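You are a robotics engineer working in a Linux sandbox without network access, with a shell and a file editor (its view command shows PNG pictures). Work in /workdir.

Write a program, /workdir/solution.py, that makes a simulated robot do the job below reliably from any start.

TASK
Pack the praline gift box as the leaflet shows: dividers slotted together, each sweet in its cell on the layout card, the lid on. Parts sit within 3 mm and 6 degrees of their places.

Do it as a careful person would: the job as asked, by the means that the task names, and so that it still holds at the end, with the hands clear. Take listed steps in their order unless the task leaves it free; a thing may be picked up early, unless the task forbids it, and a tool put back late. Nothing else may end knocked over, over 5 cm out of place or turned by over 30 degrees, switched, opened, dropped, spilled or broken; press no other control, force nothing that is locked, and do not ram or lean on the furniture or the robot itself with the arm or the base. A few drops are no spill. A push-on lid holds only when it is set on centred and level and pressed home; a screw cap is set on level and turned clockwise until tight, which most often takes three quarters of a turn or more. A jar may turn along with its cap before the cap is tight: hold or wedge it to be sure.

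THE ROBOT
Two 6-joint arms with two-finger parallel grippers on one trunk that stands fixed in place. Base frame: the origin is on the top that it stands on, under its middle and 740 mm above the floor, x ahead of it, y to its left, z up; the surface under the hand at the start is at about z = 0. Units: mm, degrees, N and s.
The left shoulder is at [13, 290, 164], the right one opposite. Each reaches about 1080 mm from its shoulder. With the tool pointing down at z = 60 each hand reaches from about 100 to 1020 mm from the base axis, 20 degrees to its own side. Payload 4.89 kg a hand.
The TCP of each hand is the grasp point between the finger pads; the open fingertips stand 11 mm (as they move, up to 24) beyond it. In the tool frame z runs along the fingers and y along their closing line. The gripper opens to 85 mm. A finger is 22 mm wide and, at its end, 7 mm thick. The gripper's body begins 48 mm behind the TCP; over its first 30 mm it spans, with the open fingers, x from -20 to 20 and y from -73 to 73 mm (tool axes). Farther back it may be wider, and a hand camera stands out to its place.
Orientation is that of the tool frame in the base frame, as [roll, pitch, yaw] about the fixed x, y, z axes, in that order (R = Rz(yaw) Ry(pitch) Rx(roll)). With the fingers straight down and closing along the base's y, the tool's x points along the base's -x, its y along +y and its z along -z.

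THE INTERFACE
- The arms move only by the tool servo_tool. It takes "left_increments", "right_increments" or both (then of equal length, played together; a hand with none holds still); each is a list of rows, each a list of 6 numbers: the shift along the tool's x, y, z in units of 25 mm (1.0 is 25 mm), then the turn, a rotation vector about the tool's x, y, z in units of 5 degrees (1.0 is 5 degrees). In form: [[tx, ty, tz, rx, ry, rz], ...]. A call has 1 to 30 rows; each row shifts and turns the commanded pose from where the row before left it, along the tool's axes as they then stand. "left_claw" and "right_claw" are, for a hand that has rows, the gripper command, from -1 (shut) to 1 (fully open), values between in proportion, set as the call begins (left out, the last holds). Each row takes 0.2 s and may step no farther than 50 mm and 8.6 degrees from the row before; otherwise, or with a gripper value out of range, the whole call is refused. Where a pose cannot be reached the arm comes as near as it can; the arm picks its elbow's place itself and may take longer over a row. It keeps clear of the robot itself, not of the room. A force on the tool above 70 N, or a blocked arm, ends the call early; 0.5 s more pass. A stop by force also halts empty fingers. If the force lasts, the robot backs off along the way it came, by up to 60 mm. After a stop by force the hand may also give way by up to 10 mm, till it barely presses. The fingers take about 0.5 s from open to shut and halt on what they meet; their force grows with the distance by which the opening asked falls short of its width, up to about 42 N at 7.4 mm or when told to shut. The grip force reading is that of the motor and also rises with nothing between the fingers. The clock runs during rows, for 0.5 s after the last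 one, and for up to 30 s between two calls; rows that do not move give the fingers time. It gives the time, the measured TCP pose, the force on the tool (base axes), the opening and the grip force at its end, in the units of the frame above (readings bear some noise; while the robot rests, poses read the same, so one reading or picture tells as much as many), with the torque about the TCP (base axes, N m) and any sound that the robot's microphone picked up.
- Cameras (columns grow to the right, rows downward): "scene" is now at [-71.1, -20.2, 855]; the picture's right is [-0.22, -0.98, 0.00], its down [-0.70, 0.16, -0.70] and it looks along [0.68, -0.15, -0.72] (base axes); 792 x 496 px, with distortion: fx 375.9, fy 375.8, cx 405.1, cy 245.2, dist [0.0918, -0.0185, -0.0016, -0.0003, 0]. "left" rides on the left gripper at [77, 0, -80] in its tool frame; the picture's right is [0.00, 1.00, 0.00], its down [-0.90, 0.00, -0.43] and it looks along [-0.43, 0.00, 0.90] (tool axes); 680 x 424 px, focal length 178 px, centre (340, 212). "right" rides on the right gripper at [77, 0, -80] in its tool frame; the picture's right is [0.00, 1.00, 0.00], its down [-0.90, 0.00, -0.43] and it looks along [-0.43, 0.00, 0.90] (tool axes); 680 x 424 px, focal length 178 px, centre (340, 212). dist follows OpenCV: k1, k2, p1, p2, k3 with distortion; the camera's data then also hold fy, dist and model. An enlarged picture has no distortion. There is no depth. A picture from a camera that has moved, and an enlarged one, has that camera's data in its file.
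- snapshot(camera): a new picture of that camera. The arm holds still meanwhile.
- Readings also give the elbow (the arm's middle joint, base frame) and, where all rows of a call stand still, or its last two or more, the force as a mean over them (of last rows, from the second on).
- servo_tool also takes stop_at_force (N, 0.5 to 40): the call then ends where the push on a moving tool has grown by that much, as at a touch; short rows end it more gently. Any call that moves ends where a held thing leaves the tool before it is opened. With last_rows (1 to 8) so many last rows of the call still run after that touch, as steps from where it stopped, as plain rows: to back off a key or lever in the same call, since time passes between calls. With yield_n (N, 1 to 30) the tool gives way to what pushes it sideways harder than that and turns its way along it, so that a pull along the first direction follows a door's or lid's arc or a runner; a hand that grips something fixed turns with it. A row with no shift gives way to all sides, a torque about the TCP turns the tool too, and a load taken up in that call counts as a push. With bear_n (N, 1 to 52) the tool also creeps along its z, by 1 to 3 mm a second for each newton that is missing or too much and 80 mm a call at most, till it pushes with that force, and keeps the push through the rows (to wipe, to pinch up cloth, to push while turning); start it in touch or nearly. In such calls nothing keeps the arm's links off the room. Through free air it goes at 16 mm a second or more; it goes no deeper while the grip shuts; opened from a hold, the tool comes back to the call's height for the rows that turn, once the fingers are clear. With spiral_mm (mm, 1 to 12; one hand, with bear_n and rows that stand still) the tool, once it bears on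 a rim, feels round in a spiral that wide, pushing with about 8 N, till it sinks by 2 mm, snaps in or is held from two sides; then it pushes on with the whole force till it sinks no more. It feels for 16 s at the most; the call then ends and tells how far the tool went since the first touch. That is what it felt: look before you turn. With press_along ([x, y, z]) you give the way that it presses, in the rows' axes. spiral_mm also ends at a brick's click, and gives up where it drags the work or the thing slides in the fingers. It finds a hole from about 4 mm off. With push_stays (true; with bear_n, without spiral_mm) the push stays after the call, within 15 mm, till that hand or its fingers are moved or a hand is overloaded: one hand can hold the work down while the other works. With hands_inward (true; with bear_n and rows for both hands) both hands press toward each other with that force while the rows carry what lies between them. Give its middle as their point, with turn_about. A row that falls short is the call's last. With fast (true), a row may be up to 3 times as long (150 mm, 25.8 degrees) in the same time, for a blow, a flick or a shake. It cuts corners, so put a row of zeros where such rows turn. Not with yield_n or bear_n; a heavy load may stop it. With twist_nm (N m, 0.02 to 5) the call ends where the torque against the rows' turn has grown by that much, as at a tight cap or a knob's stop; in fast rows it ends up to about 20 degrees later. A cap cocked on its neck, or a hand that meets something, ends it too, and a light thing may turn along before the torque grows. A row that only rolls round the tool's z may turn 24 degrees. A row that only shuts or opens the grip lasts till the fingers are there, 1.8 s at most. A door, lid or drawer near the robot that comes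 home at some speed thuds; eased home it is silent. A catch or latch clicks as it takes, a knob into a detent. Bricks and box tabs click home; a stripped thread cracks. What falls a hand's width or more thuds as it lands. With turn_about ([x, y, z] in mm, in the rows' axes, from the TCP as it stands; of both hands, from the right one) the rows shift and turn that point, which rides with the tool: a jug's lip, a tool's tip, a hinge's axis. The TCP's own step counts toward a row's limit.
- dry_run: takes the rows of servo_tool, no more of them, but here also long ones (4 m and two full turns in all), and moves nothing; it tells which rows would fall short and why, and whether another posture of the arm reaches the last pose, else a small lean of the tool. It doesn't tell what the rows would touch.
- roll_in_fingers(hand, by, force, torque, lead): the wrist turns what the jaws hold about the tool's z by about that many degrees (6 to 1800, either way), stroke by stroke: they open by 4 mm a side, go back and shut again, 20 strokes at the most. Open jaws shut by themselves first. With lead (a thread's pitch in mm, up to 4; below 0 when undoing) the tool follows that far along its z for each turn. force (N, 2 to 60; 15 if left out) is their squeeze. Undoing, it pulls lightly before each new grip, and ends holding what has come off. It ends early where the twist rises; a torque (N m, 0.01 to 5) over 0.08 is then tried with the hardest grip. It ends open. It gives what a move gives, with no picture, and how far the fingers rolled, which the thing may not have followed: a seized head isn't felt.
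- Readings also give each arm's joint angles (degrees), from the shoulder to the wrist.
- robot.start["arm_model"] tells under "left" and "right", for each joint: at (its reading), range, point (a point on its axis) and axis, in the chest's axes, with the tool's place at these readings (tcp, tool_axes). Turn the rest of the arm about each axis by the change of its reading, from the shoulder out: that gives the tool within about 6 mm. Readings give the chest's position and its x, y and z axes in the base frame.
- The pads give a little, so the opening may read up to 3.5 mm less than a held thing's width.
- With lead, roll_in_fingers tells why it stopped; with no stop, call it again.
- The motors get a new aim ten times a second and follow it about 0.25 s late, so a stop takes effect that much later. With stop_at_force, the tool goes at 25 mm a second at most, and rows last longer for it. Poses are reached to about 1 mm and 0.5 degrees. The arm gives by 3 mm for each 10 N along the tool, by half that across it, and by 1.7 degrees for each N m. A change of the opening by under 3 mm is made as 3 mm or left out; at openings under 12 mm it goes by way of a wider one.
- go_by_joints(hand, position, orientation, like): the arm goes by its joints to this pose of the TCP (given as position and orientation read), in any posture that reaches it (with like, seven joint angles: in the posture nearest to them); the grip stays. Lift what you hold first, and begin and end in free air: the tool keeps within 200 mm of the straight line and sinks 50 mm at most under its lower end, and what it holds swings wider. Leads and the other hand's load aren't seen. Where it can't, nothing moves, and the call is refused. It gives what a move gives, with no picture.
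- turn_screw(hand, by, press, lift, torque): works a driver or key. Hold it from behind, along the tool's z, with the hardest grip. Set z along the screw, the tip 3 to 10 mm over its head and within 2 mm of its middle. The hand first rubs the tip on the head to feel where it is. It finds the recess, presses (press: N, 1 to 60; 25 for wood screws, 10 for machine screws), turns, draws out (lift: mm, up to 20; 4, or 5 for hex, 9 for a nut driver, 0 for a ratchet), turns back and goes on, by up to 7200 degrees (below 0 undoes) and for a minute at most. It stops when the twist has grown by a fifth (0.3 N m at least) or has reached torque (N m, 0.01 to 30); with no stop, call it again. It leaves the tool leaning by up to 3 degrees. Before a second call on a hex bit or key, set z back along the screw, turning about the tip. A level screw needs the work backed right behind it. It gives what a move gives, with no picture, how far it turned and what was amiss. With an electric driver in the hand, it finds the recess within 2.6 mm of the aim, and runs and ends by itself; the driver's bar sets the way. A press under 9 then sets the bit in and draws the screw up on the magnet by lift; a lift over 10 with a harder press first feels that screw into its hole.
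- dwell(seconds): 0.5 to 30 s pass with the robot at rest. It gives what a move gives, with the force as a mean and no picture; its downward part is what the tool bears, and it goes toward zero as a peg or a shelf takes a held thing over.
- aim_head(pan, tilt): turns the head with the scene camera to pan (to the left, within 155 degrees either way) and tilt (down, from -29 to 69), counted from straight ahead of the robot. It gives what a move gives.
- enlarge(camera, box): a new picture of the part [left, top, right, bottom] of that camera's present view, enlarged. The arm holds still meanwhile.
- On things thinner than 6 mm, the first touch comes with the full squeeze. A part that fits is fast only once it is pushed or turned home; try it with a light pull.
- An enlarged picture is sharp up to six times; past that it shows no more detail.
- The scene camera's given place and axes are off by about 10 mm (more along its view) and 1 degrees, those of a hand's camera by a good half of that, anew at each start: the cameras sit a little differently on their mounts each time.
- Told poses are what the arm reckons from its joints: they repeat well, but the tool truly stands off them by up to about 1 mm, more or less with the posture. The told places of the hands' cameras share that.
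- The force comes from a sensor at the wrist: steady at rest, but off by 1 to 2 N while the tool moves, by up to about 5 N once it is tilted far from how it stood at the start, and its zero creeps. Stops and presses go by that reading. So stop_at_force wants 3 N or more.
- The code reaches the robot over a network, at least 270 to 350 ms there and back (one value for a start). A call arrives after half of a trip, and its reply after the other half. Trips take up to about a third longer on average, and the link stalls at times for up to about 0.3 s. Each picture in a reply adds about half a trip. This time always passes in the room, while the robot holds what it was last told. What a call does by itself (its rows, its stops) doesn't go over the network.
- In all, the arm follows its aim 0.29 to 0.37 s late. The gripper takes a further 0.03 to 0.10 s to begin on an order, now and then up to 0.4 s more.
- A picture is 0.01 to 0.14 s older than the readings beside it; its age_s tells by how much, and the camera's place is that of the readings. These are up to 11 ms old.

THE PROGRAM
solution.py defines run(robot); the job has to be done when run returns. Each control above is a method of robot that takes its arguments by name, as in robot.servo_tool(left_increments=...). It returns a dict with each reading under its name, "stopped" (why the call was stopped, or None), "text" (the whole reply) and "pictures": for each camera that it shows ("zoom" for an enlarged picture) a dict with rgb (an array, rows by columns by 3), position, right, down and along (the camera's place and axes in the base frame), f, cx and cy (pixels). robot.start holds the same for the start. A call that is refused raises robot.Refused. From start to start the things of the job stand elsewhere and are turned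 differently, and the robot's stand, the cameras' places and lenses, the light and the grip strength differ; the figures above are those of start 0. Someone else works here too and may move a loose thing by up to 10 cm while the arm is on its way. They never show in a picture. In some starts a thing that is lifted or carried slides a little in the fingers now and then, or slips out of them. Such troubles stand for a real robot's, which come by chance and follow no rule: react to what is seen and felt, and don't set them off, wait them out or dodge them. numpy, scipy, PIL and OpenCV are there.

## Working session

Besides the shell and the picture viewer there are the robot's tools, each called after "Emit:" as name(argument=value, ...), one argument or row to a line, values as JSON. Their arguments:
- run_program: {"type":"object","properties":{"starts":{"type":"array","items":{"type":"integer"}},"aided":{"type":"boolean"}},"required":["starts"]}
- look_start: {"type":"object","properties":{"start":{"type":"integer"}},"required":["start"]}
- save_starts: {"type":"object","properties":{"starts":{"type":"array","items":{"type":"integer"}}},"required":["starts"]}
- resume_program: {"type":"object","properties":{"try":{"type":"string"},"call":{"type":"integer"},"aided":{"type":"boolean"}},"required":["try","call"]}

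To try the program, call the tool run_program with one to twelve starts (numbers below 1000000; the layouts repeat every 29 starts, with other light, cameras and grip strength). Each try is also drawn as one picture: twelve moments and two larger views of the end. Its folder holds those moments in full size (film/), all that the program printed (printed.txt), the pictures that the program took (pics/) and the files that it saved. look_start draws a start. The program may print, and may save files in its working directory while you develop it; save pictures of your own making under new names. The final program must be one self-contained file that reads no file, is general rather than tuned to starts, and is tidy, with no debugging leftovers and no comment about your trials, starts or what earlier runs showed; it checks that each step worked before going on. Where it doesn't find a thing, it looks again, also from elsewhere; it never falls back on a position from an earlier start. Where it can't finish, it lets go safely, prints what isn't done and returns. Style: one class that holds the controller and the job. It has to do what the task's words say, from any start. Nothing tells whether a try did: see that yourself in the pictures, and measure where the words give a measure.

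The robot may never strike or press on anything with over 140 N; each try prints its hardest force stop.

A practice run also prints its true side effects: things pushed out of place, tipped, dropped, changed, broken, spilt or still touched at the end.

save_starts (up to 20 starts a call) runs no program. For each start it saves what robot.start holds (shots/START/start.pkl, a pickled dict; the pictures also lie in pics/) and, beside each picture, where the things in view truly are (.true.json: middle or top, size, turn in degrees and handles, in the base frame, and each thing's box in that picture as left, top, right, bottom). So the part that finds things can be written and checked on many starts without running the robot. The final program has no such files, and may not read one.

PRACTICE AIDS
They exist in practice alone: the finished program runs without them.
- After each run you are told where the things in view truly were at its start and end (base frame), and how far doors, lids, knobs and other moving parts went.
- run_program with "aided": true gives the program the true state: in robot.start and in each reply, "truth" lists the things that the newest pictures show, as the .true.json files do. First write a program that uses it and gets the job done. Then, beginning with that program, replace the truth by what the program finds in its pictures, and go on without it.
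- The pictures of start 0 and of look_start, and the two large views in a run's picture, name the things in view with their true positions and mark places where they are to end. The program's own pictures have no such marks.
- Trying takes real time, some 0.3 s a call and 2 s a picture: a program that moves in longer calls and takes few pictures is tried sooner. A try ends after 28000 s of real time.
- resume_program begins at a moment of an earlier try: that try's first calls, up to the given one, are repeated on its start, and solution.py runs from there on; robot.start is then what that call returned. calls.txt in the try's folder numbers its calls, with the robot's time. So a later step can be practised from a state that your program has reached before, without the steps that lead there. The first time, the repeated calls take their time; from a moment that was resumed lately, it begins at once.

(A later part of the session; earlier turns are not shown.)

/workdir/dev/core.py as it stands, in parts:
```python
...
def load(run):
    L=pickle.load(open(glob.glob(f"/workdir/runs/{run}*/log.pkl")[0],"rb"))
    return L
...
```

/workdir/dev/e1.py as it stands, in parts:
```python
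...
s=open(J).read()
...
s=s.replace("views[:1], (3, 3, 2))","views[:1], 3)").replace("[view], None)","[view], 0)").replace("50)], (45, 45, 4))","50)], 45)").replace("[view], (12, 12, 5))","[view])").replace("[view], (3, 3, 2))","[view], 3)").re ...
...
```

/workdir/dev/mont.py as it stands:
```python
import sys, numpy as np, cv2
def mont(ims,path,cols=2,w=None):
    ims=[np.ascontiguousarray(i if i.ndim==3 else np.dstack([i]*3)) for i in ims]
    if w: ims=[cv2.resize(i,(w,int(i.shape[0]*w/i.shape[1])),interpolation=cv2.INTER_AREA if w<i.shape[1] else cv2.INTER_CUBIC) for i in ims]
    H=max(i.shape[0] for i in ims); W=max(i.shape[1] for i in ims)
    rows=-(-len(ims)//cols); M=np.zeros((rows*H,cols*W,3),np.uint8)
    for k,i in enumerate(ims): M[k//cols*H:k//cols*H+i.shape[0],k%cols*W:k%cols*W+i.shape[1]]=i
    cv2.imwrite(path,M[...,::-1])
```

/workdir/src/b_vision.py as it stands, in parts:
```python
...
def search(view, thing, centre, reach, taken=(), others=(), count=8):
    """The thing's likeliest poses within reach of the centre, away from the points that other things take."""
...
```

```bash
cd /workdir; cat src/z_dev.py; cat dev/y13.py; cat dev/y14.py; cat dev/off.py
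```

```text
# ================================================================ dev harness
import pickle, time, traceback
np.set_printoptions(precision=2, suppress=True, linewidth=200)
ALIAS = {'box': 'gift box', 'lid': 'ribboned lid', 'leaflet': 'praline leaflet'}
_fit = fit
LAST = {}


def fit(*a, **k):
    r = _fit(*a, **k); LAST['fit'] = r; LAST.setdefault('all', []).append(r); return r


_search = search


def search(*a, **k):
    r = _search(*a, **k); LAST['search'] = r[0]; return r


_anyhow = search_anyhow


def search_anyhow(v, th, c, r, *a):
    f = _anyhow(v, th, c, r, *a); LAST['dev'].say('anyhow', len(v), r, f'{f.likeness:.2f}', apply(f.pose, th.patches.middle).round()); return f


class Spy:
    def __init__(s, robot, dev): s.r, s.d, s.start, s.Refused, s.n = robot, dev, robot.start, robot.Refused, 0
    def __getattr__(s, name):
        def call(**k):
            r = getattr(s.r, name)(**k); s.n += 1; s.clock = r.get('clock', 0) or getattr(s, 'clock', 0)
            s.d.note(r)
            if r.get('stopped') and 'as much as was asked' not in r['stopped']: s.d.say('STOP', r['stopped'])
            if name in ('snapshot', 'enlarge'):
                p = r['pictures']['zoom' if name == 'enlarge' else k['camera']]
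                fr = [f.name for f in traceback.extract_stack()[:-1] if f.name not in ('look', 'picture', '<genexpr>', '<listcomp>')]
                s.d.log.append(dict(tag=fr[-1], stack=fr[-4:], n=s.n, pic=p, cam=k['camera'], hand=s.d.hand, pose=s.d.pose(), mount=s.d.mount, gap=s.d.reading('finger_gap'),
                                    truth=r.get('truth'), cur=s.d.cur, table=s.d.table, held=(s.d.held.in_hand if s.d.held else None), poses=[(t.name, t.pose.copy()) for t in s.d.known()], idx=[k for k, t in enumerate(s.d.dividers) if t is getattr(s.d, 'th', None)]))
            return r
        return call


class Dev(Packer):
    def __init__(s, robot):
        s.log, s.truth, s.cur, s.lines = [], {}, '', []
        super().__init__(Spy(robot, s)); s.note(robot.start)
    def say(s, *a): s.lines.append(f'[{s.robot.n} #{len(s.log)}] ' + ' '.join(map(str, a)))
    def note(s, r):
        T = r.get('truth') or []
        for n in set(t['name'] for t in T): s.truth[n] = [t for t in T if t['name'] == n]
    def err(s, th, pose=None):
        pose = th.pose if pose is None else pose
        c = s.truth.get(ALIAS.get(th.name, th.name))
        if not c or pose is None: return ''
        def tp(t):
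            P = flat(*t['centre'][:2], t['foot_top_z'][0], t['yaw'])
            return P @ frame((0, -t['size'][1] / 2, 0)) if th.height > 100 else P
        t = min(c, key=lambda t: norm(tp(t)[:2, 3] - pose[:2, 3])); e = offset(tp(t), pose); e[5] = wrap(e[5], getattr(th, 'symmetry', 360) or 1e-3)
        return f"err {e[[0, 1, 2, 5]].round(1)}" + (f" TILT {t['tilt']}" if t['tilt'] else '')
    def candidates(s, view, th, c, r, n):
        f = super().candidates(view, th, c, r, n); s.say('spot' if n > 3 else '  recog', th.name, '; '.join(f'{g.likeness:.2f}+{getattr(g, "worth", 0) - g.likeness:.2f} ' + s.err(th, g.pose) for g in f[:2 if n > 3 else 1])); return f
    def measure(s, th, views, *a, **k):
        before = th.pose; LAST['all'] = []; ok = super().measure(th, views, *a, **k); f = max([r for r in LAST['all'] if len(r.outlines) == len(views)] or [LAST['fit']], key=lambda r: r.support)
        s.say('measure', th.name, len(views), ok, f'{f.support:.2f}', 'moved', offset(before, f.pose)[[0, 1, 2, 5]].round(1), s.err(th, f.pose), f'slant {slant(f.pose):.1f}' if len(views) > 1 else ''); return ok
    def face(s, th, *a):
        r = super().face(th, *a); s.say('face', th.name, np.array(r), s.err(th)); return r
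    def calibrate(s):
        r = super().calibrate(); s.say('mount', offset(np.eye(4), s.mount), 'table', round(s.table, 2)); return r
    def plan_slide(s):
        a, b, p = super().plan_slide(); s.say('NOTE slide', (b - a)[:2, 3].round(), 'swing', round(yaw_of(p) - yaw_of(s.lid.pose))); return a, b, p
    def find_fallen(s, th):
        v = super().find_fallen(th); s.say('NOTE found' if v else 'NOTE NOT FOUND', s.where(th), s.true(th)); return v
    def where(s, th): return f"{apply(inv(s.box.pose) @ th.pose, th.patches.middle).round()} slant {slant(th.pose):.0f}"
    def true(s, th):
        c = s.truth.get(th.name); m = apply(th.pose, th.patches.middle)
        if not c: return ''
        t = min(c, key=lambda t: norm(m - t['centre'])); return f"(true {t['tilt']} off {norm(m - t['centre']):.1f})"
    def plan_rescue(s, th):
        p = super().plan_rescue(th)
        s.say('NOTE rescue', *([] if not p else [f"lean {bearing([-p.tool[2, 2], p.tool[2, 0]]):.0f} open {p.opening:.0f} w {p.width:.1f} bite {bite(th, p.in_hand).share:.2f} worth {p.worth:.0f}"])); return p
    def take_by_edges(s, th): s.say('NOTE edges'); return super().take_by_edges(th)
    def take_from_cell(s, th): s.say('NOTE cell'); return super().take_from_cell(th)
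    def drag(s, a, b, f): s.say('NOTE drag', (b - a)[:2, 3].round()); return super().drag(a, b, f)
    def resting_place(s, th):
        T = super().resting_place(th)
        s.say('NOTE rest', *([] if T is None else [apply(inv(s.box.pose) @ T @ th.in_hand, th.patches.middle).round(), f"slant {slant(T @ th.in_hand):.0f} lean {bearing([-T[2, 2], T[2, 0]]):.0f}"])); return T
    def grip(s, gap):
        g0 = s.reading('finger_gap'); super().grip(gap)
        if gap < g0 and (gap < 1 or s.reading('grip_force') > 0.25): s.say('gap', round(gap, 1), '->', s.reading('finger_gap'), s.reading('grip_force'))
    def lower(s, depth, *a):
        d = super().lower(depth, *a); s.say('lower', round(depth, 1), '->', round(d, 1), s.reading('force')); return d
    def measure_held(s, view):
        th = s.held; b = th.in_hand; e0 = s.err(th, s.pose() @ b); super().measure_held(view); f = LAST['fit']
        d = f.pose @ b; d = np.r_[apply(inv(s.pose()), d[:3, 3]) - b[:3, 3], offset(s.pose(), f.pose)[3:]]
        s.say('inhand', s.reading('finger_gap'), s.reading('grip_force'), f'{f.support:.2f} slid', d.round(1), s.err(th, s.pose() @ th.in_hand))
    def set_down(s, th, goal, *a):
        s.say('set_down off', offset(goal, s.pose() @ th.in_hand).round(1)); return super().set_down(th, goal, *a)
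    def in_place(s, th):
        r = super().in_place(th); e = offset(s.goal(th), th.pose)[[0, 1, 2, 5]]; pass
        if norm(e[:2]) < 30: s.say('IN PLACE', th.name, r, e.round(1))
        return r
    def follow(s, poses, *a, **k):
        r = super().follow(poses, *a, **k)
        if r == 'the arm fell short': s.say('SHORT', offset(poses[-1], s.pose()).round(), s.reading('joint angles'), s.state['text'][:300].replace('\n', ' '))
        return r
    def let_go(s):
        e = traceback.format_exc().strip().split('\n')[-1]
        if 'NoneType: None' not in e: s.say('LET GO', e)
        super().let_go()
    def work_on(s, th):
        if getattr(s, 'th', None) is not th: s.cur = th.name; s.th = th; s.say('=====', th.name)
        super().work_on(th)


def run(robot):
    d = LAST['dev'] = Dev(robot); t0 = time.time()
    try: d.run()
    finally:
        open('trace.txt', 'w').write('\n'.join(d.lines) + '\n')
        for l in d.log: l['pic'] = dict(l['pic'], rgb=None, png=cv2.imencode('.jpg', l['pic']['rgb'][..., ::-1], [1, 97, cv2.IMWRITE_JPEG_SAMPLING_FACTOR, cv2.IMWRITE_JPEG_SAMPLING_FACTOR_444])[1])
        pickle.dump(d.log, open('log.pkl', 'wb')); print('calls', d.robot.n, 'pics', len(d.log), 'cpu', round(time.process_time()), 'wall', round(time.time() - t0))
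from off import *
import time
runs=sorted(glob.glob('/workdir/runs/04[78]*')+glob.glob('/workdir/runs/052*')+glob.glob('/workdir/runs/037_start[357][246]'))[int(sys.argv[1])::2]
R=[]; only=sys.argv[2].split(',') if len(sys.argv)>2 else None
for d in runs:
    run=d.split('/')[-1]; L=load(run); k0=[i for i,l in enumerate(L) if l['tag']=='inspect'][0]; F,_,_=restore(run,k0+1,L)
    T0=truth(int(run.split('start')[1])%29)
    TR={}
    for l in L[:k0]:
        for q in l['truth'] or []: TR[(q['name'],tuple(np.round(q['centre'][:2],-1)) if 'div' in q['name'] else 0)]=q
    def twins(t):
        c=[tp(q) for (n,_),q in TR.items() if n==ALIAS.get(t.name,t.name)] if t.name not in('mat','rack') else []
        return c or [keep[id(t)]]
    F.board.pose=None; everything=F.known(); keep={id(t):t.pose for t in everything}
    cal=max(i for i,l in enumerate(L[:k0]) if l['tag']=='calibrate'); c0=min(i for i,l in enumerate(L[:k0]) if l['tag']=='calibrate'); finds=[i for i,l in enumerate(L[:k0]) if l['tag']=='find' and i>cal]
    rc=[i for i,l in enumerate(L) if l['tag']=='read_card'][-1]; among=np.median([q.pose[:3,3] for q in F.pralines[:3]],0)
    pre=[i for i,l in enumerate(L[:c0]) if l['tag']=='find'][1]
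    plan=[(pre,[F.card,F.leaflet],600),(finds[0],[F.card,F.leaflet,F.mat,F.rack,F.lid],560),([i for i in finds if i>rc][0],[*F.pralines,F.bar],150),([i for i in finds if any(n=='marzipan bar' for n,_ in L[i]['poses'])][0],F.dividers,90)]
    for t in everything:
        if t not in(F.box,F.mat): t.pose=None
    table=F.table
    for i,things,reach in plan:
        v=lv(L[i]); F.table=L[i]['table']
        for t in things:
            if only and t.name[:4] not in only: t.pose=keep[id(t)]; continue
            c=F.box.pose[:3,3] if reach>200 else F.rack.pose[:3,3] if reach<100 else among; t0=time.time()
            f=F.candidates(v,t,c,reach,8); dt=time.time()-t0; best=None
            for k,g in enumerate(f):
                Q=min(twins(t),key=lambda Q:norm(g.pose[:2,3]-Q[:2,3])); e=norm(g.pose[:2,3]-Q[:2,3]); ya=abs(wrap(yaw_of(g.pose)-yaw_of(Q),t.period))*t.radius/57*(t.period>1)
                R.append((t.name+('0' if reach==600 else ''),run+str(id(t)),k,e,ya,g.likeness,g.worth-g.likeness,g.sure,dt))
                if best is None and e<25 and g.sure: best=g.pose
            t.pose=best if best is not None else keep[id(t)] if 'div' in t.name else twins(t)[0]
pickle.dump(R,open(f'y13_{sys.argv[1]}.pkl','wb'))
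import pickle,numpy as np
np.set_printoptions(precision=2,suppress=True,linewidth=200)
R=pickle.load(open('y13_0.pkl','rb'))+pickle.load(open('y13_1.pkl','rb'))
for n in dict.fromkeys(r[0] for r in R):
    W=[r for r in R if r[0]==n]; runs=set(r[1] for r in W); lim=25 if n[:2] in('le','la') else 7
    ok=lambda r:r[3]<lim and r[4]<lim
    top=[r for r in W if r[2]==0]; T=np.array([r[5:7] for r in top if ok(r)] or [(0,0)])
    Fa=[r for r in W if r[3]>2*lim or r[4]>3*lim]; S=[r for r in Fa if r[7]]; Fa=np.array([r[5:7] for r in Fa] or [(0,0)])
    print(f'{n[:13]:13s} top ok {len(T)}/{len(top)} sure {sum(r[7] and ok(r) for r in top)} like {np.sort(T[:,0])[:2]} sup {np.sort(T[:,1])[:3]} med {np.median(T,0)} | F like {Fa[:,0].max():.2f} sup {Fa[:,1].max():.2f} falsesure {len(S)} top {sum(r[2]==0 for r in S)} t {np.mean([r[8] for r in top]):.1f}')
from core import *
exec(open('/workdir/src/d_job.py').read())
STAND={i:'A' for i in (0,1,2,4,7,8,11,12,13,15,21,23)}; STAND.update({i:'B' for i in (3,5,10,24,26)}); CS=(6,9,14,16,17,18,19,20,22,25,27,28); STAND.update({i:'C' for i in CS})
def world(i,packed=True):
    p=Packer(Bag(start=start(i))); T=truth(i); p.hand='right' if STAND[i]=='A' else 'left'
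    g=lambda n:[t for t in T if t['name']==n]
    for th in (p.box,p.lid,p.leaflet,p.card,p.bar,*p.pralines): th.pose=(lambda c: tp(c[0]) if c else flat(800,-150,0,135))(g(ALIAS.get(th.name,th.name)))
    D=g('long divider')+g('short divider')
    for th,t in zip(p.dividers,D): th.pose=tp(t)
    p.rack.pose=flat(*np.mean([t['centre'][:2] for t in D],0),0,D[0]['yaw'])
    for th,c in zip(p.pralines,CELLS): th.place=flat(*c,FLOOR)
    if packed:
        for th in p.to_pack[:-1]: th.pose=p.box.pose@th.place
    idle='left' if p.hand=='right' else 'right'; p.idle_arm=upper_arm(idle,hold(420,-560*SIDES[idle],400,180))
    return p
def restore(run,k,L=None):
    """Packer as at picture #k of a run."""
    L=L or load(run); l=L[k-1]; i=int(run.split('start')[1])%29
    p=Packer(Bag(start=start(i))); p.hand=l['hand']; p.mount=l['mount']; p.table=l['table']; pool=[p.mat,p.box,p.rack,p.leaflet,p.card,*p.to_pack,p.board]
    for n,P in l['poses']:
        th=[t for t in pool if t.name==n and t.pose is None][0]; th.pose=P
    for th,c in zip([[q for q in p.pralines if q.name==n][0] for n in LAYOUT],CELLS): th.place=flat(*c,FLOOR)
    idle='left' if p.hand=='right' else 'right'; p.idle_arm=upper_arm(idle,hold(420,-560*SIDES[idle],400,180))
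    v=lv(l); p.aim=v.tool; p.pose=lambda: p.aim; p.state={p.hand+'_finger_gap':l['gap']}
    p.cur=[t for t in p.to_pack if t.name==l['cur']]; p.cur=p.cur[0] if p.cur else None
    if l['held'] is not None: p.held=p.cur; p.held.in_hand=l['held']
    return p,v,L
```

```bash
cd /workdir; cat > dev/z1.py <<'E'
import re,glob,collections,numpy as np
D=collections.defaultdict(list)
for f in glob.glob('/workdir/runs/053_*/trace.txt'):
    for l in open(f):
        m=re.search(r'recog (.*?) (-?[\d.]+)\+(-?[\d.]+) err \[(.*?)\]',l)
        if m:
            e=np.array(m[4].split(),float)
            ok=np.hypot(*e[:2])<30 and (abs(e[3])<12)
            D[m[1],ok].append((float(m[2]),float(m[3])))
for k in sorted(D):
    a=np.array(D[k]); s=a.sum(1)
    print(k,len(a),'lik %.2f..%.2f sup %.2f..%.2f sum %.2f..%.2f'%(a[:,0].min(),a[:,0].max(),a[:,1].min(),a[:,1].max(),s.min(),s.max()))
E
python3 dev/z1.py; grep -n "sure=" src/c_models.py | cut -c1-200
```

```text
('blueberry praline', np.True_) 24 lik 0.58..0.96 sup 0.64..0.97 sum 1.50..1.89
('box', np.False_) 3 lik 0.91..0.94 sup -0.94..-0.91 sum 0.00..0.00
('box', np.True_) 7 lik 0.99..1.00 sup -1.00..-0.99 sum 0.00..0.00
('dark praline', np.True_) 16 lik 0.87..0.91 sup 0.79..0.98 sum 1.68..1.85
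('foiled praline', np.False_) 2 lik 0.04..0.10 sup 0.00..0.00 sum 0.04..0.10
('foiled praline', np.True_) 17 lik 0.72..0.92 sup 0.60..0.81 sum 1.50..1.67
('layout card', np.False_) 29 lik 0.40..0.92 sup 0.08..0.38 sum 0.50..1.30
('layout card', np.True_) 39 lik 0.49..0.95 sup 0.27..0.89 sum 0.89..1.84
('leaflet', np.False_) 58 lik 0.37..0.67 sup 0.06..0.32 sum 0.46..0.92
('leaflet', np.True_) 27 lik 0.49..0.93 sup 0.33..0.82 sum 1.01..1.61
('lid', np.False_) 2 lik 0.31..0.50 sup 0.00..0.00 sum 0.31..0.50
('lid', np.True_) 22 lik 0.57..0.96 sup 0.72..0.98 sum 1.55..1.87
('long divider', np.True_) 32 lik 0.56..0.91 sup 0.69..0.97 sum 1.45..1.80
('marzipan bar', np.True_) 22 lik 0.35..0.80 sup 0.00..0.96 sum 0.35..1.76
('pistachio praline', np.True_) 24 lik 0.73..0.90 sup 0.68..0.98 sum 1.46..1.85
('raspberry praline', np.False_) 1 lik -0.02..-0.02 sup 0.00..0.00 sum -0.02..-0.02
('raspberry praline', np.True_) 25 lik 0.38..0.93 sup 0.26..0.96 sum 0.64..1.82
('short divider', np.False_) 8 lik 0.59..0.95 sup 0.58..0.85 sum 1.17..1.75
('short divider', np.True_) 24 lik 0.64..0.95 sup 0.68..0.96 sum 1.32..1.88
('white praline', np.True_) 16 lik 0.78..0.94 sup 0.74..0.97 sum 1.58..1.91
30:def thing_of(name, parts, ground, period, step, foot=0, margin=6, trim=(), marks=(), sure=0.72, key=None,
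42:                 marks=np.vstack([marks_of(looks, ground, margin), *marks]), sure=sure, pose=None, fallen=False,
112:    return thing_of('mat', parts, MARBLE, 180, 5, margin=12, sure=0.5)
123:    return thing_of('box', parts + guides, TAN, 180, 3, MAT_TOP, sure=0.5, key=guides, standpoints=(-45, 45),
154:    return thing_of(name, parts, TAN, symmetry or 1, 2, BOARD_TOP, 8, sure=0.55, place=None, symmetry=symmetry,
191:    return thing_of(name, moved(SHEET, parts), MARBLE, 360, 6, 0, 0, moved(SHEET, patches[:1]), sure=0.55)
```

```bash
cd /workdir/dev; python3 y14.py; grep -E "(spot|recog) (leaflet|layout card)" ../runs/053_*/trace.txt | grep -v -E "start1(11|30)" | grep recog | awk '{print $1, $2, $3, $4,$5,$6,$7,$8,$9,$10,$11,$12,$13}' | cut -c9-120 | head -70
```

```text
layout card0  top ok 20/20 sure 20 like [0.59 0.65] sup [0.53 0.55 0.6 ] med [0.94 0.76] | F like 0.59 sup 0.33 falsesure 0 top 0 t 2.0
leaflet0      top ok 20/20 sure 20 like [0.63 0.66] sup [0.51 0.54 0.57] med [0.89 0.74] | F like 0.71 sup 0.41 falsesure 0 top 0 t 3.5
layout card   top ok 20/20 sure 19 like [0.46 0.61] sup [0.74 0.75 0.76] med [0.94 0.81] | F like 0.60 sup 0.32 falsesure 0 top 0 t 1.8
leaflet       top ok 17/20 sure 17 like [0.65 0.7 ] sup [0.74 0.75 0.75] med [0.84 0.79] | F like 0.75 sup 0.40 falsesure 0 top 0 t 3.2
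mat           top ok 20/20 sure 20 like [0.86 0.86] sup [0.97 0.98 0.98] med [0.87 0.99] | F like 0.67 sup 0.59 falsesure 26 top 0 t 1.2
rack          top ok 20/20 sure 20 like [0.77 0.78] sup [0.59 0.65 0.74] med [0.81 0.86] | F like 0.76 sup 0.62 falsesure 0 top 0 t 0.9
lid           top ok 20/20 sure 19 like [0.54 0.85] sup [0.69 0.76 0.77] med [0.94 0.87] | F like 0.82 sup 0.70 falsesure 7 top 0 t 1.5
raspberry pra top ok 20/20 sure 20 like [0.77 0.8 ] sup [0.8  0.82 0.84] med [0.87 0.93] | F like 0.45 sup 0.96 falsesure 0 top 0 t 0.3
pistachio pra top ok 20/20 sure 20 like [0.79 0.81] sup [0.73 0.74 0.75] med [0.85 0.88] | F like 0.64 sup 0.50 falsesure 0 top 0 t 0.4
blueberry pra top ok 20/20 sure 20 like [0.89 0.89] sup [0.66 0.66 0.67] med [0.94 0.82] | F like 0.42 sup 0.28 falsesure 0 top 0 t 0.3
dark praline  top ok 20/20 sure 20 like [0.81 0.82] sup [0.78 0.8  0.81] med [0.88 0.88] | F like 0.65 sup 0.53 falsesure 0 top 0 t 0.5
foiled pralin top ok 20/20 sure 20 like [0.7 0.8] sup [0.58 0.68 0.71] med [0.85 0.81] | F like 0.50 sup 0.53 falsesure 0 top 0 t 0.4
white praline top ok 19/20 sure 19 like [0.76 0.77] sup [0.52 0.57 0.63] med [0.83 0.7 ] | F like 0.67 sup 0.39 falsesure 0 top 0 t 0.5
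marzipan bar  top ok 20/20 sure 20 like [0.63 0.63] sup [0.76 0.81 0.82] med [0.69 0.95] | F like 0.74 sup 0.75 falsesure 4 top 0 t 1.0
short divider top ok 40/40 sure 40 like [0.8 0.8] sup [0.72 0.75 0.75] med [0.9  0.85] | F like 0.63 sup 0.61 falsesure 60 top 0 t 0.8
long divider  top ok 40/40 sure 40 like [0.62 0.62] sup [0.63 0.72 0.72] med [0.69 0.84] | F like 0.48 sup 0.54 falsesure 0 top 0 t 1.0
053_start116/trace.txt:[15 #8] recog layout card 0.92+0.60 err [ -7.3 -12.5 0. 0.9] 
053_start116/trace.txt:[16 #9] recog leaflet 0.79+0.65 err [-8.1 -4.1 0. 0.3]   
053_start116/trace.txt:[31 #17] recog layout card 0.92+0.81 err [-5.1 0.4 -0.8 0.2]  
053_start116/trace.txt:[32 #18] recog leaflet 0.57+0.18 err [ 130.4 58. -0.8 -172.8]  
053_start116/trace.txt:[33 #19] recog leaflet 0.51+0.75 err [ 1.6 3.9 -0.8 -0. ] 
053_start116/trace.txt:[34 #20] recog leaflet 0.55+0.14 err [ 111. 80.4 -0.8 -163.6]  
053_start116/trace.txt:[40 #25] recog leaflet 0.44+0.32 err [-412.9 -9. -0.8 -92.3]   
053_start116/trace.txt:[41 #26] recog leaflet 0.40+0.13 err [-532. -20.3 -0.8 -13.8]   
053_start116/trace.txt:[44 #28] recog leaflet 0.53+0.22 err [ 211. 126.3 -0.8 -138.9]  
053_start116/trace.txt:[45 #29] recog leaflet 0.45+0.23 err [146.5 12.4 -0.8 80.2]   
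053_start116/trace.txt:[46 #30] recog leaflet 0.45+0.10 err [ 261.8 34.8 -0.8 -178. ] 
053_start116/trace.txt:[50 #32] recog leaflet 0.78+0.70 err [ 5.6 4.2 -0.8 -0.5]  
053_start117/trace.txt:[15 #8] recog layout card 0.94+0.85 err [ 0.2 -2.8 0. 0.7] 
053_start117/trace.txt:[16 #9] recog leaflet 0.70+0.40 err [ 2.7 -3. 0. -0.7]  
053_start117/trace.txt:[17 #10] recog leaflet 0.60+0.14 err [ 128.8 44.6 0. -174.5]  
053_start117/trace.txt:[18 #11] recog leaflet 0.65+0.58 err [ 2.7 -2.9 0. -0.3]  
053_start117/trace.txt:[33 #19] recog layout card 0.94+0.86 err [-2.5 2.9 -0.2 0.7]  
053_start117/trace.txt:[34 #20] recog leaflet 0.49+0.82 err [ 1.3 3.1 -0.2 -0.4]  
053_start117/trace.txt:[35 #21] recog leaflet 0.58+0.08 err [123.5 19.7 -0.2 173.4]   
053_start117/trace.txt:[36 #22] recog leaflet 0.48+0.13 err [126.5 15.7 -0.2 170.4]   
053_start117/trace.txt:[43 #28] recog leaflet 0.46+0.11 err [-489.5 -130.8 -0.2 -11.8]   
053_start117/trace.txt:[44 #29] recog leaflet 0.43+0.07 err [-620.5 -109.8 -0.2 -14.5]   
053_start117/trace.txt:[45 #30] recog leaflet 0.43+0.06 err [-620.5 -109.7 -0.2 -14.5]   
053_start117/trace.txt:[49 #33] recog leaflet 0.72+0.68 err [-0.6 3.4 -0.2 -0.3]   
053_start119/trace.txt:[15 #8] recog layout card 0.93+0.59 err [ 7.7 1.5 0. -1.1] 
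053_start119/trace.txt:[16 #9] recog leaflet 0.85+0.40 err [ 1.1 -0.7 0. 0.7]  
053_start119/trace.txt:[17 #10] recog leaflet 0.65+0.21 err [129.4 24. 0. 175.1]   
053_start119/trace.txt:[18 #11] recog leaflet 0.64+0.21 err [128.9 25.5 0. 175.8]   
053_start119/trace.txt:[21 #13] recog leaflet 0.65+0.08 err [122.8 23.4 0. 176.1]   
053_start119/trace.txt:[22 #14] recog leaflet 0.56+0.16 err [ -8.8 26.5 0. 179.7]  
053_start119/trace.txt:[23 #15] recog leaflet 0.64+0.11 err [122.5 24.1 0. 176.5]   
053_start119/trace.txt:[26 #17] recog leaflet 0.59+0.27 err [143.2 29.5 0. 171.9]   
053_start119/trace.txt:[27 #18] recog leaflet 0.54+0.25 err [136.1 24. 0. 165.3]   
053_start119/trace.txt:[28 #19] recog leaflet 0.59+0.27 err [143.6 29.4 0. 171.9]   
053_start119/trace.txt:[31 #21] recog leaflet 0.81+0.45 err [0.3 0.9 0. 0.5]   
053_start119/trace.txt:[46 #29] recog layout card 0.93+0.73 err [-5.4 2.2 1. -0.3]  
053_start119/trace.txt:[47 #30] recog leaflet 0.63+0.21 err [ 183. 150.9 1. -122.8]  
053_start119/trace.txt:[48 #31] recog leaflet 0.62+0.21 err [ 183.3 151.4 1. -122.4]  
053_start119/trace.txt:[49 #32] recog leaflet 0.54+0.20 err [ 126.7 44.2 1. -175.7]  
053_start119/trace.txt:[55 #37] recog leaflet 0.56+0.07 err [ 356.1 -452.6 1. -29.8]  
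053_start119/trace.txt:[56 #38] recog leaflet 0.37+0.09 err [ 265.2 71.1 1. -165.8]  
053_start119/trace.txt:[57 #39] recog leaflet 0.37+0.14 err [124.8 29.7 1. 177.8]   
053_start119/trace.txt:[60 #41] recog leaflet 0.57+0.30 err [133.6 23.9 1. 166.3]   
053_start119/trace.txt:[61 #42] recog leaflet 0.54+0.26 err [138.2 31.5 1. 172.2]   
053_start119/trace.txt:[62 #43] recog leaflet 0.49+0.20 err [ 238.7 116.9 1. -145.1]  
053_start119/trace.txt:[65 #45] recog leaflet 0.71+0.63 err [5.8 4.1 1. 0.3]   
053_start122/trace.txt:[15 #8] recog layout card 0.94+0.84 err [-5.3 7.4 0. 0.9]  
053_start122/trace.txt:[16 #9] recog leaflet 0.91+0.57 err [-2.8 10.7 0. 0.6]   
053_start122/trace.txt:[31 #17] recog layout card 0.94+0.82 err [-2.6 2.8 0.9 0.9]  
053_start122/trace.txt:[32 #18] recog leaflet 0.93+0.59 err [3.2 2.5 0.9 0.1]   
053_start125/trace.txt:[15 #8] recog layout card 0.70+0.31 err [-21.3 10.7 0. -2. ] 
053_start125/trace.txt:[16 #9] recog layout card 0.71+0.33 err [-20.8 11.8 0. -1.4]  
053_start125/trace.txt:[17 #10] recog layout card 0.55+0.11 err [ 375.6 -344.1 0. 102.7] 
053_start125/trace.txt:[18 #11] recog leaflet 0.93+0.68 err [-7.8 0.3 0. -0.8]   
053_start125/trace.txt:[21 #13] recog layout card 0.63+0.22 err [ 511.5 -277.9 0. 54.3] 
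053_start125/trace.txt:[22 #14] recog layout card 0.48+0.08 err [ 198.4 -221.4 0. 26.1] 
053_start125/trace.txt:[23 #15] recog layout card 0.44+0.12 err [ 362.7 -390.1 0. 1.9] 
053_start125/trace.txt:[26 #17] recog layout card 0.92+0.38 err [-29. 15.8 0. -0.9]  
053_start125/trace.txt:[27 #18] recog layout card 0.91+0.38 err [-28.9 15.7 0. -0.9]  
053_start125/trace.txt:[28 #19] recog layout card 0.91+0.37 err [-29. 16. 0. -0.9]  
053_start125/trace.txt:[31 #21] recog layout card 0.94+0.71 err [-5.8 -3.5 0. 0.2]  
053_start125/trace.txt:[46 #29] recog layout card 0.51+0.61 err [-6.4 3.8 1.1 -0.2]  
053_start125/trace.txt:[47 #30] recog layout card 0.54+0.11 err [ 303.2 -195. 1.1 169.6] 
053_start125/trace.txt:[48 #31] recog layout card 0.47+0.11 err [ 326.7 -293.9 1.1 -57.1] 
053_start125/trace.txt:[49 #32] recog leaflet 0.85+0.67 err [ 0.2 1.7 1.1 -0.4]  
053_start125/trace.txt:[55 #37] recog layout card 0.44+0.13 err [ 326.3 -304.8 1.1 -52.6] 
053_start125/trace.txt:[56 #38] recog layout card 0.43+0.13 err [ 322. -248.7 1.1 138.7] 
053_start125/trace.txt:[57 #39] recog layout card 0.49+0.09 err [ 342.2 -380.8 1.1 4.8] 
053_start125/trace.txt:[60 #41] recog layout card 0.93+0.75 err [-8.7 5.4 1.1 0.5]  
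053_start126/trace.txt:[15 #8] recog layout card 0.91+0.51 err [-2.2 6.8 0. 0.1]  
```

```bash
cd /workdir/dev; cat showlog.py; python3 - <<'E'
from off import *
ims=[]
for run,ks in (('053_start119',(27,)),('053_start130',(20,13)),('053_start116',(15,))):
    L=load(run)
    for k in ks:
        l=L[k]; print(run,k,l['tag']); im=cv2.imdecode(l['pic']['png'],1) if 'png' in l['pic'] else l['pic']['rgb'][...,::-1]
        ims.append(cv2.resize(im,(680,424)))
cv2.imwrite('a.png',np.vstack([np.hstack(ims[:2]),np.hstack(ims[2:])]))
E
```

```text
import sys,pickle,glob
sys.path.insert(0,'/workdir/dev')
from mont import *
def rgb(l):
    p=l['pic']
    if p['rgb'] is None: p['rgb']=np.ascontiguousarray(cv2.imdecode(p['png'],1)[...,::-1])
    return p['rgb']
if __name__=='__main__':
    run=sys.argv[1]; sel=sys.argv[2].split(',')
    S=[]
    for f in sorted(glob.glob(f'/workdir/runs/{run}*/log.pkl')):
        L=pickle.load(open(f,'rb'))
        for i,l in enumerate(L):
            if any(s=='all' or s==l['tag'] or s==str(i+1) or ('-' in s and int(s.split('-')[0])<=i+1<=int(s.split('-')[1])) or s==l['tag']+':'+l.get('cur','')[:4] for s in sel): S.append((f.split('/')[-2][9:],i+1,l))
    cols=int(sys.argv[3]) if len(sys.argv)>3 else 3; W=min(680,1680//cols); H=W*424//680; ims=[]
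    for n,i,l in S[:40]:
        im=rgb(l); k=min(W/im.shape[1],H/im.shape[0]); im=cv2.resize(im,None,fx=k,fy=k,interpolation=cv2.INTER_AREA)
        cv2.putText(im,f"{n}#{i} {l['tag']}",(3,14),0,.5,(255,0,0),1); ims.append(im)
    mont(ims,'/workdir/dev/a.png',cols); print([rgb(l).shape[:2] for _,_,l in S[:40]])
053_start119 27 find
053_start130 20 find
053_start130 13 find
053_start116 15 find
```

View /workdir/dev/a.png

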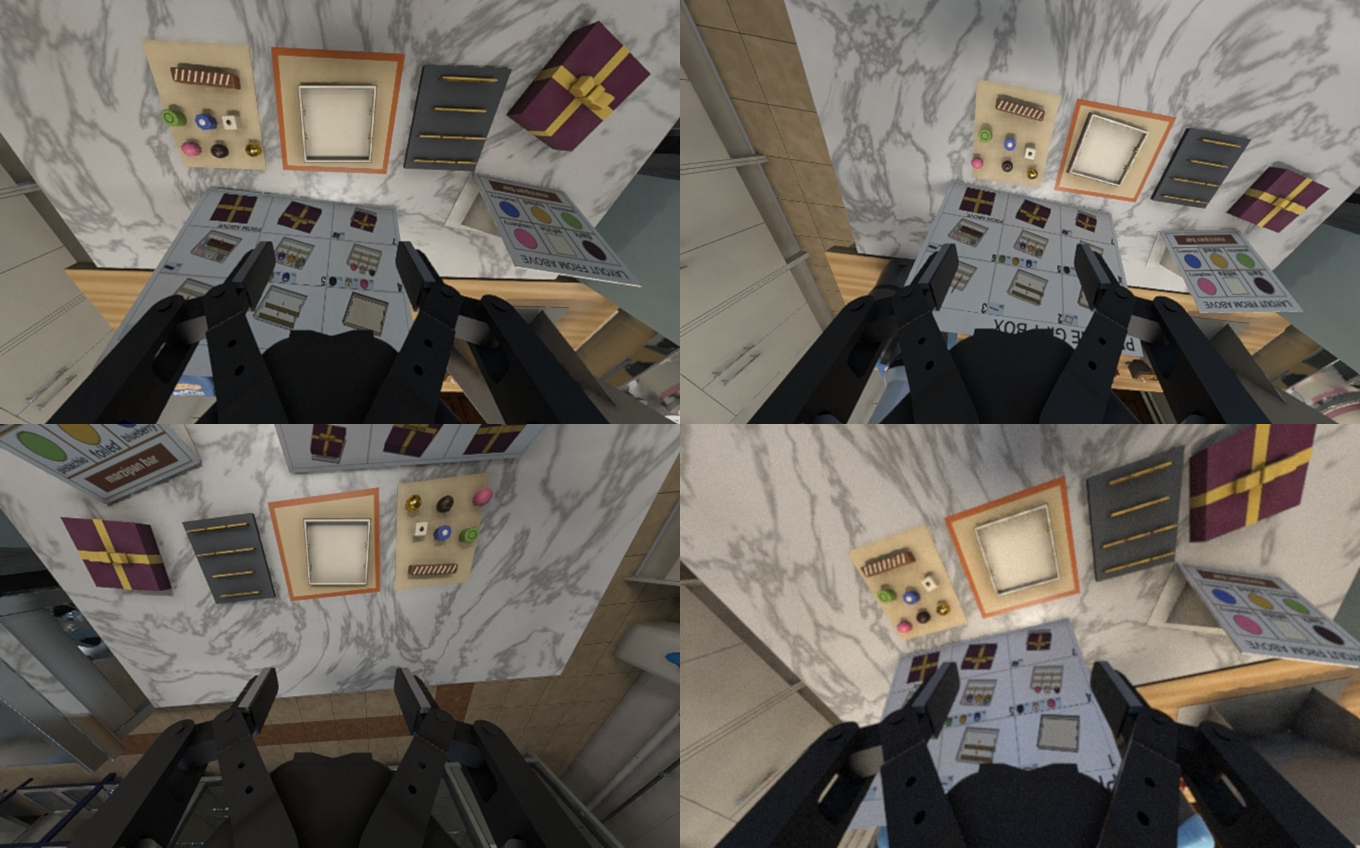

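```bash
cd /workdir/dev; cat ed.py; sed -n 28,50p ../src/c_models.py; sed -n 178,221p ../src/c_models.py; grep -n "gain" ../src/b_fallen.py
```

```text
F='/workdir/src/b_fallen.py'; V='/workdir/src/b_vision.py'; J='/workdir/src/d_job.py'; D='/workdir/src/z_dev.py'; G='/workdir/src/a_geom.py'; M='/workdir/src/c_models.py'
def sub(f,a,b):
    s=open(f).read(); assert s.count(a)==1,(f,a,s.count(a)); open(f,'w').write(s.replace(a,b))
def between(f,a,b,new):
    s=open(f).read(); assert s.count(a)==1,(a,s.count(a)); i=s.index(a); j=s.index(b,i+1); open(f,'w').write(s[:i]+new+s[j:])


def thing_of(name, parts, ground, period, step, foot=0, margin=6, trim=(), marks=(), sure=0.72, key=None,
             standpoints=(0,), leans=range(-20, 21, 10), soft=False, **more):
    """A thing not yet found, which looks alike every period degrees and is searched for on a grid of this step.

    The edges of its parts are measured; its trim has no sharp shape and only helps to recognise it.
    Its key parts tell which way round it stands.
    """
    looks = [*parts, *trim]
    rims = [np.linspace(start, end, int(norm(end - start) / 10) + 2)
            for part in looks for start, end in part.edges if norm(end - start) > 15]
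    body = np.vstack([*rims, skin(looks, ground, 0, 120)[0]])
    return Thing(name=name, parts=parts, looks=looks, key=key, ground=ground, period=period, step=step, foot=foot,
                 marks=np.vstack([marks_of(looks, ground, margin), *marks]), sure=sure, pose=None, fallen=False,
                 tries=0, standpoints=standpoints, leans=leans, soft=soft, patches=surface(looks),
                 core=surface(parts[:1] if soft else parts).points,
                 body=body, radius=norm(body[:, :2], axis=1).max(), height=body[:, 2].max(), **more)


def grips_of(thing):
    """The ways to hold a thing, as rows of x, height, yaw and lean, and as tool poses in its frame."""
    options = np.array([(*grip, lean) for grip in thing.grips for lean in thing.leans])
                    width=20, standpoints=(-60, 60), leans=range(-45, 46, 5),
                    grips=[(x, 36, yaw) for x in (0, -13, 13, -25, 25) for yaw in (0, 180)])


def oblong(left, right, low, high):
    return list(product((left, right), (low, high)))


def sheet(name, width, height, title, prints):
    """A leaning sheet with its frame in the middle of its lower edge; its prints are convex outlines with colours."""
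    patches = [solid([(x, y, z) for x, y in corners for z in (0, 0.1 + 0.01 * k)], INK * np.array(colour))
               for k, (corners, colour) in enumerate([(title, LETTERS), *prints])]
    parts = [block((-width / 2, width / 2), (0, height), (-2, 0), PAPER), *patches[1:]]
    return thing_of(name, moved(SHEET, parts), MARBLE, 360, 6, 0, 0, moved(SHEET, patches[:1]), sure=0.55)


def the_leaflet():
    return sheet('leaflet', 421, 303, oblong(-197, 75, 277.5, 296.5), [
        ([(-157.5, 248.5), (-97, 237), (-111.5, 188), (-173, 201.5)], LETTERS),
        ([(-154.5, 244), (-102.5, 234), (-114.5, 193.5), (-167.5, 204.5)], CREAM),
        ([(109.5, 137.5), (154, 130), (151, 116.5), (106.5, 124.5)], DARK),
        ([(-153.5, 71.5), (-106, 62), (-106.5, 53.5), (-116.5, 20.5), (-164, 29), (-164.5, 37.5)], WINE),
        ([(-26.5, 87), (42.5, 74.5), (42, 63), (26, 12.5), (-42.5, 26.5), (-42, 37.5)], WINE),
        ([(-34, 65), (34.5, 52.5), (32.5, 46), (-36, 58.5)], GOLD),
        ([(4.5, 81), (12.5, 80), (-5, 20), (-12.5, 21.5)], GOLD),
        (oblong(99.5, 172, 12, 80.5), WINE),
        (oblong(131.5, 139.5, 12, 80.5), GOLD),
        (oblong(99.5, 172, 42, 50), GOLD)])


def the_card():
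    rim = np.array([turn([0, 0, angle])[:2, 0] for angle in range(0, 360, 20)])
    discs = [(middle[:2] + 19 * rim, colour) for middle, colour in zip(DISCS, LAYOUT.values())]
    return sheet('layout card', 222, 203, oblong(-95, 95, 181, 193), [(oblong(-79.5, 79.5, 15, 42.5), BROWN), *discs])


def gripper(gap):
    """What the fingers hide from the hand camera at this opening, in the tool frame."""
    tip, parts = FINGERTIP - 13 * (max(gap - 20, 0) / 65) ** 2, []
    for side in (-1, 1):
        pad, knuckle = side * (gap / 2 + np.array([-0.5, 9])), side * (gap / 2 + np.array([0, 17]))
        parts += [block((-12, 12), pad, (tip - 40, tip + 1), UNKNOWN),
                  solid([*product((-15, 15), knuckle, [tip - 8]), *product((-22, 22), (0, 75 * side), [-60])], UNKNOWN)]
    return parts
58:def gain(views, patches, poses, count):
103:        scores = (gain(views, patches, trials, count) - buried.clip(0, 1).mean(1)).reshape(len(poses), -1)
119:    poses = np.insert(poses[np.argsort(-gain(views, patches, poses, 60))], 0, thing.pose, axis=0)
```

```bash
cd /workdir; cat src/b_fallen.py; grep -n -A28 "===== short divider" runs/053_start125/trace.txt | cut -c1-170 | grep -n -B12 -A10 "could not turn" | head -50
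```

```text
# ---------------------------------------------------------------- finding a thing that lies anyhow

FLIPS = turn([(0, 0, 0), (90, 0, 0), (180, 0, 0), (270, 0, 0), (0, 90, 0), (0, 180, 0), (0, 270, 0), (0, 0, 180)])
SHADE_SPREAD = np.array([0.4, 0.12, 0.12], np.float32)


def relief(bodies, centre, reach, table):
    """A function that tells how high the table and the bodies stand at and right beside given points."""
    axis, eye = np.arange(-reach, reach, 1.), centre + 1e6 * UP
    rays = np.stack(np.meshgrid(axis, axis, -1e6, indexing='ij'), -1).reshape(-1, 3)
    heights = np.maximum(eye[2] - 1e6 * cast(eye, rays, bodies, MARBLE).depth, table).reshape(len(axis), -1)
    heights = cv2.dilate(heights, np.ones((2, 2)))

    def height(points):
        cells = np.ceil(points[..., :2] - centre[:2] + reach).astype(int).clip(0, len(axis) - 1)
        return heights[cells[..., 0], cells[..., 1]]

    return height


def surface(parts, count=2500):
    """Evenly spread patches of a thing's outside, in random order, with their points, normals, areas and shades."""
    corners = np.vstack([part.points for part in parts])
    low, size = corners.min(0), np.ptp(corners, axis=0)
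    cells = np.ceil(size / np.sqrt(2 * size @ np.roll(size, 1) / count))
    grid = low + (np.array(list(np.ndindex(*cells.astype(int)))) + 0.5) * size / cells
    rows = []
    for k, side in product(range(3), (-1, 1)):
        eye = 1e5 * side * np.eye(3)[k]
        rays = grid[grid[:, k] == grid[0, k]] - eye
        met = cast(eye, rays, [(parts, np.eye(4))], UNKNOWN)
        points, areas = eye + rays * met.depth.clip(0, 2)[:, None], abs(met.normal[:, k]) * size.prod() / size[k]
        rows.append(np.c_[points, met.normal, areas / len(rays), shades(0.9 * met.colour)][met.depth < 2])
    rows = np.random.default_rng(0).permutation(np.vstack(rows)).astype(np.float32)
    return Bag(points=rows[:, :3], normals=rows[:, 3:6], areas=rows[:, 6], shades=rows[:, 7:], middle=low + size / 2)


def mismatch(difference):
    return np.log1p(dot(difference / SHADE_SPREAD, difference / SHADE_SPREAD))


def weigh(view, others):
    """Notes for each pixel its shade, how badly the other things explain that, and how far off they lie."""
    seen = cv2.resize(view.shades, view.size // 2, interpolation=cv2.INTER_AREA)
    pixels = 2 * np.stack(np.meshgrid(*map(np.arange, view.size // 2)), -1).reshape(-1, 2) + 0.5
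    rays = np.c_[(pixels - view.centre) / view.focal, np.ones(len(pixels))] @ view.pose[:3, :3].T
    met = cast(view.pose[:3, 3], rays, [*others, *view.fingers], MARBLE)
    difference = seen - shades(met.lit).reshape(seen.shape)
    tint = np.nanmedian(difference, axis=(0, 1))
    difference = np.nan_to_num(difference - tint)
    difference[..., 0] = np.maximum(difference[..., 0], 0.5 * difference[..., 0])       # shadows count for less
    view.evidence = np.dstack([seen - tint, mismatch(difference)]).astype(np.float32)
    view.depths = met.depth.clip(0, 1e4).reshape(seen.shape[:2]).astype(np.float32)


def gain(views, patches, poses, count):
    """How much better the thing at each pose explains the views than its absence does, judged by so many patches."""
    points, normals = np.insert(patches.points[:count], 3, 1, axis=1).T, patches.normals[:count].T
    total = 0
    for view in views:
        local = (inv(view.pose) @ poses)[:, :3].astype(np.float32)
        x, y, z = np.moveaxis(local @ points, 1, 0)
        nx, ny, nz = np.moveaxis(local[..., :3] @ normals, 1, 0)
        facing = (-(x * nx + y * ny + z * nz) / np.sqrt(x * x + y * y + z * z)).clip(0)
        pixels = np.stack([x / z, y / z], -1) * view.focal + view.centre
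        seen = sample(view.evidence, pixels / 2 - 0.25)
        shown = inside(view, pixels) & (z < sample(view.depths, pixels / 2 - 0.25) + 1.5)
        better = np.tanh(seen[..., 3] - mismatch(seen[..., :3] - patches.shades[:count]))
        total += (better * facing * shown) @ patches.areas[:count]
    return 4 * total / len(views) / patches.areas[:count].sum()


def sunk(points, poses, height):
    """How far each point lies under the relief, at each pose."""
    points = points @ poses[:, :3, :3].transpose(0, 2, 1) + poses[:, None, :3, 3]
    return height(points) - points[..., 2]


def widened(points, margin):
    """The points, and copies of them shifted sideways by up to the margin."""
    shifts = [turn([0, 0, yaw]) @ [share * margin, 0, 0] for yaw in range(0, 360, 45) for share in (0.5, 1)]
    return np.vstack([points, *(points + shift for shift in shifts)])


def about(point, rotations, shifts=0):
    """Poses that turn round the point and then shift."""
    poses = np.tile(np.eye(4), (len(rotations), 1, 1))
    poses[:, :3, :3], poses[:, :3, 3] = rotations, point + shifts - rotations @ point
    return poses


def refine(views, thing, poses, height, step, count):
    """Moves each pose by random steps that explain the views better and keep it out of other things; best first."""
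    patches, random = thing.patches, np.random.default_rng(count)
    spread = patches.points.std(0)
    strides = step * np.r_[(spread / spread.mean()) ** 0.3, np.degrees((spread @ spread - spread ** 2) ** -0.5)]
    for _ in range(6):
        steps = strides * random.normal(size=(24, 6)) * np.r_[0, random.uniform(0.2, 1, 23)][:, None]
        trials = (poses[:, None] @ about(patches.middle, turn(steps[:, 3:]), steps[:, :3])).reshape(-1, 4, 4)
        buried = sunk(patches.points[:count], trials, height) - (0.5 if thing.soft else 7)
        scores = (gain(views, patches, trials, count) - buried.clip(0, 1).mean(1)).reshape(len(poses), -1)
        poses = trials.reshape(len(poses), -1, 4, 4)[np.arange(len(poses)), scores.argmax(1)]
    order = np.argsort(-scores.max(1))
    return poses[order], scores.max(1)[order]


def search_anyhow(views, thing, centre, reach, others, height):
    """The pose, at any slant, at which the thing explains most of what the other things leave unexplained."""
    patches, random = thing.patches, np.random.default_rng(0)
    for view in views:
        weigh(view, others)
    spread = patches.points.std(0)
    angles = random.uniform(-180, 180, (20000, 3)) * [1, (spread[2] / spread[0]) ** 0.7, 1]
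    places = centre + random.uniform(-reach, reach, angles.shape)
    poses = about(patches.middle, Rotation.from_euler('xyz', angles, degrees=True).as_matrix(), places - patches.middle)
    poses[:, 2, 3] += np.percentile(sunk(patches.points[:60], poses, height), 90, axis=1)
    poses = np.insert(poses[np.argsort(-gain(views, patches, poses, 60))], 0, thing.pose, axis=0)
    for keep, step, count in ((60, 4, 150), (20, 2.5, 300), (6, 1.5, 900)):
        poses, scores = refine(views, thing, poses[:keep], height, step, count)
    return Bag(pose=poses[0], likeness=scores[0])


def way_round(views, thing, pose, others, height):
    """Of the flips of a thing that was found anyhow, the one that its colours and edges bear out best."""
    poses = pose @ about(thing.patches.middle, FLIPS)
    for step, count in ((2, 400), (1, 900), (0.5, 2500)):
        poses, scores = refine(views, thing, poses, height, step, count)
    moves, likely = np.eye(6)[:6 if thing.period > 1 else 5], scores > scores[0] - 0.25
    fits = [fit(views, thing.parts, pose, moves, None, others, MARBLE) for pose in poses[likely]]
    votes = [np.hstack([0, *(borne_out(edges, each.pose) - 0.5 for edges in each.outlines)]) for each in fits]
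    return fits[np.argmax(scores[likely] + np.array([each.sum() for each in votes]) / max(map(len, votes)))]
22-126-[168 #86] face short divider [1.15 0.  ] err [-1.1  0.1  1.   0. ]
23-127-[170 #87] measure short divider 1 True 0.75 moved [ 0.5 -0.2 -0.   0. ] err [-0.6 -0.2  1.   0.1] 
24-128-[173 #87] lower 15.7 -> 15.5 [0.8, -0.4, 0.3]
25-129-[174 #87] gap 0 -> 2.0 18.4
26-130-[176 #87] STOP stopped in row 4 (left hand): the held thing left the tool; the commanded pose is now the measured one
27-131-[176 #87] LET GO <run_path>.Trouble: stopped in row 4 (left hand): the held thing left the tool; the commanded pose is now the measured one
28-132-[186 #91] anyhow 4 120 1.49 [912. 258.  14.]
29-133-[194 #95] anyhow 4 12 1.51 [912. 259.  14.]
30-134-[194 #95] NOTE found [-212.   -1.   11.] slant 90 (true 90 off 1.9)
31-135-[194 #95] NOTE edges
32-136-[199 #96] lower 8.0 -> 7.8 [-0.2, -0.3, 1.1]
33-137-[201 #96] gap 19 -> 20.1 0.7
34:138-[202 #96] LET GO <run_path>.Trouble: could not turn the short divider up
35-139-[213 #100] anyhow 4 120 1.46 [911. 259.  14.]
36-140-[221 #104] anyhow 4 12 1.51 [911. 259.  14.]
37-141-[221 #104] NOTE found [-212.   -1.   11.] slant 90 (true 90 off 1.9)
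38-142-[221 #104] NOTE edges
39-143-[227 #105] lower 8.5 -> 8.9 [0.0, -0.8, 0.3]
40-144-[229 #105] gap 19 -> 20.1 1.4
41-145-[233 #105] gap 0 -> 2.0 19.2
42-146-[233 #105] NOTE rest [-201.   10.   26.] slant 0 lean 0
43-147-[235 #105] lower 26.7 -> 12.2 [-0.2, -0.1, 1.5]
44-148-[245 #109] anyhow 4 120 0.43 [899. 257.  24.]
```

```bash
cd /workdir; grep -h -A1 "gap 19 ->" runs/*/trace.txt | grep -v "^--" | cut -d']' -f2- | cut -c1-70 | paste - - | sort | uniq -c | sort -k5 | head -50
```

```text
      1  gap 19 -> 19.2 0.4	 LET GO <run_path>.Trouble: the fingers missed the long divider
      1  gap 19 -> 19.7 1.7	 SHORT [ 0. 27.  7. 10. -1. -2.] [24.3, 21.5, 0.0, 156.4, 272.9, 91.1,
      1  gap 19 -> 19.7 1.9	 SHORT [ -1.  22.  -7. -14.  -0.   7.] [31.7, 32.5, 0.0, 148.8, 272.7,
      1  gap 19 -> 19.7 2.5	 lower 30 -> 19.8 [-0.3, -0.3, -0.7]
      1  gap 19 -> 19.9 0.6	 LET GO <run_path>.Trouble: the fingers missed the long divider
      1  gap 19 -> 19.9 1.8	 SHORT [  0. -22.  -6.  14.   1.  -0.] [34.9, 32.1, 0.0, 149.5, 272.7,
      1  gap 19 -> 19.9 2.2	 gap 0 -> 1.9 33.0
      1  gap 19 -> 19.9 2.4	 SHORT [-0. 26.  7.  9.  0. -2.] [23.1, 23.3, 0.0, 153.4, 272.5, 94.4,
      1  gap 19 -> 19.9 2.9	 SHORT [ 1. 13. -2. -8.  0. 16.] [35.4, 35.7, 0.0, 140.0, 272.9, 100.8
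      1  gap 19 -> 19.9 24.3	 SHORT [-1. -9. -3.  9. -0.  1.] [26.1, 34.0, 0.0, 142.6, 272.7, 97.9,
      1  gap 19 -> 20.1 0.7	 LET GO <run_path>.Trouble: could not turn the short divider up
      1  gap 19 -> 20.1 1.4	 gap 0 -> 2.0 19.2
```

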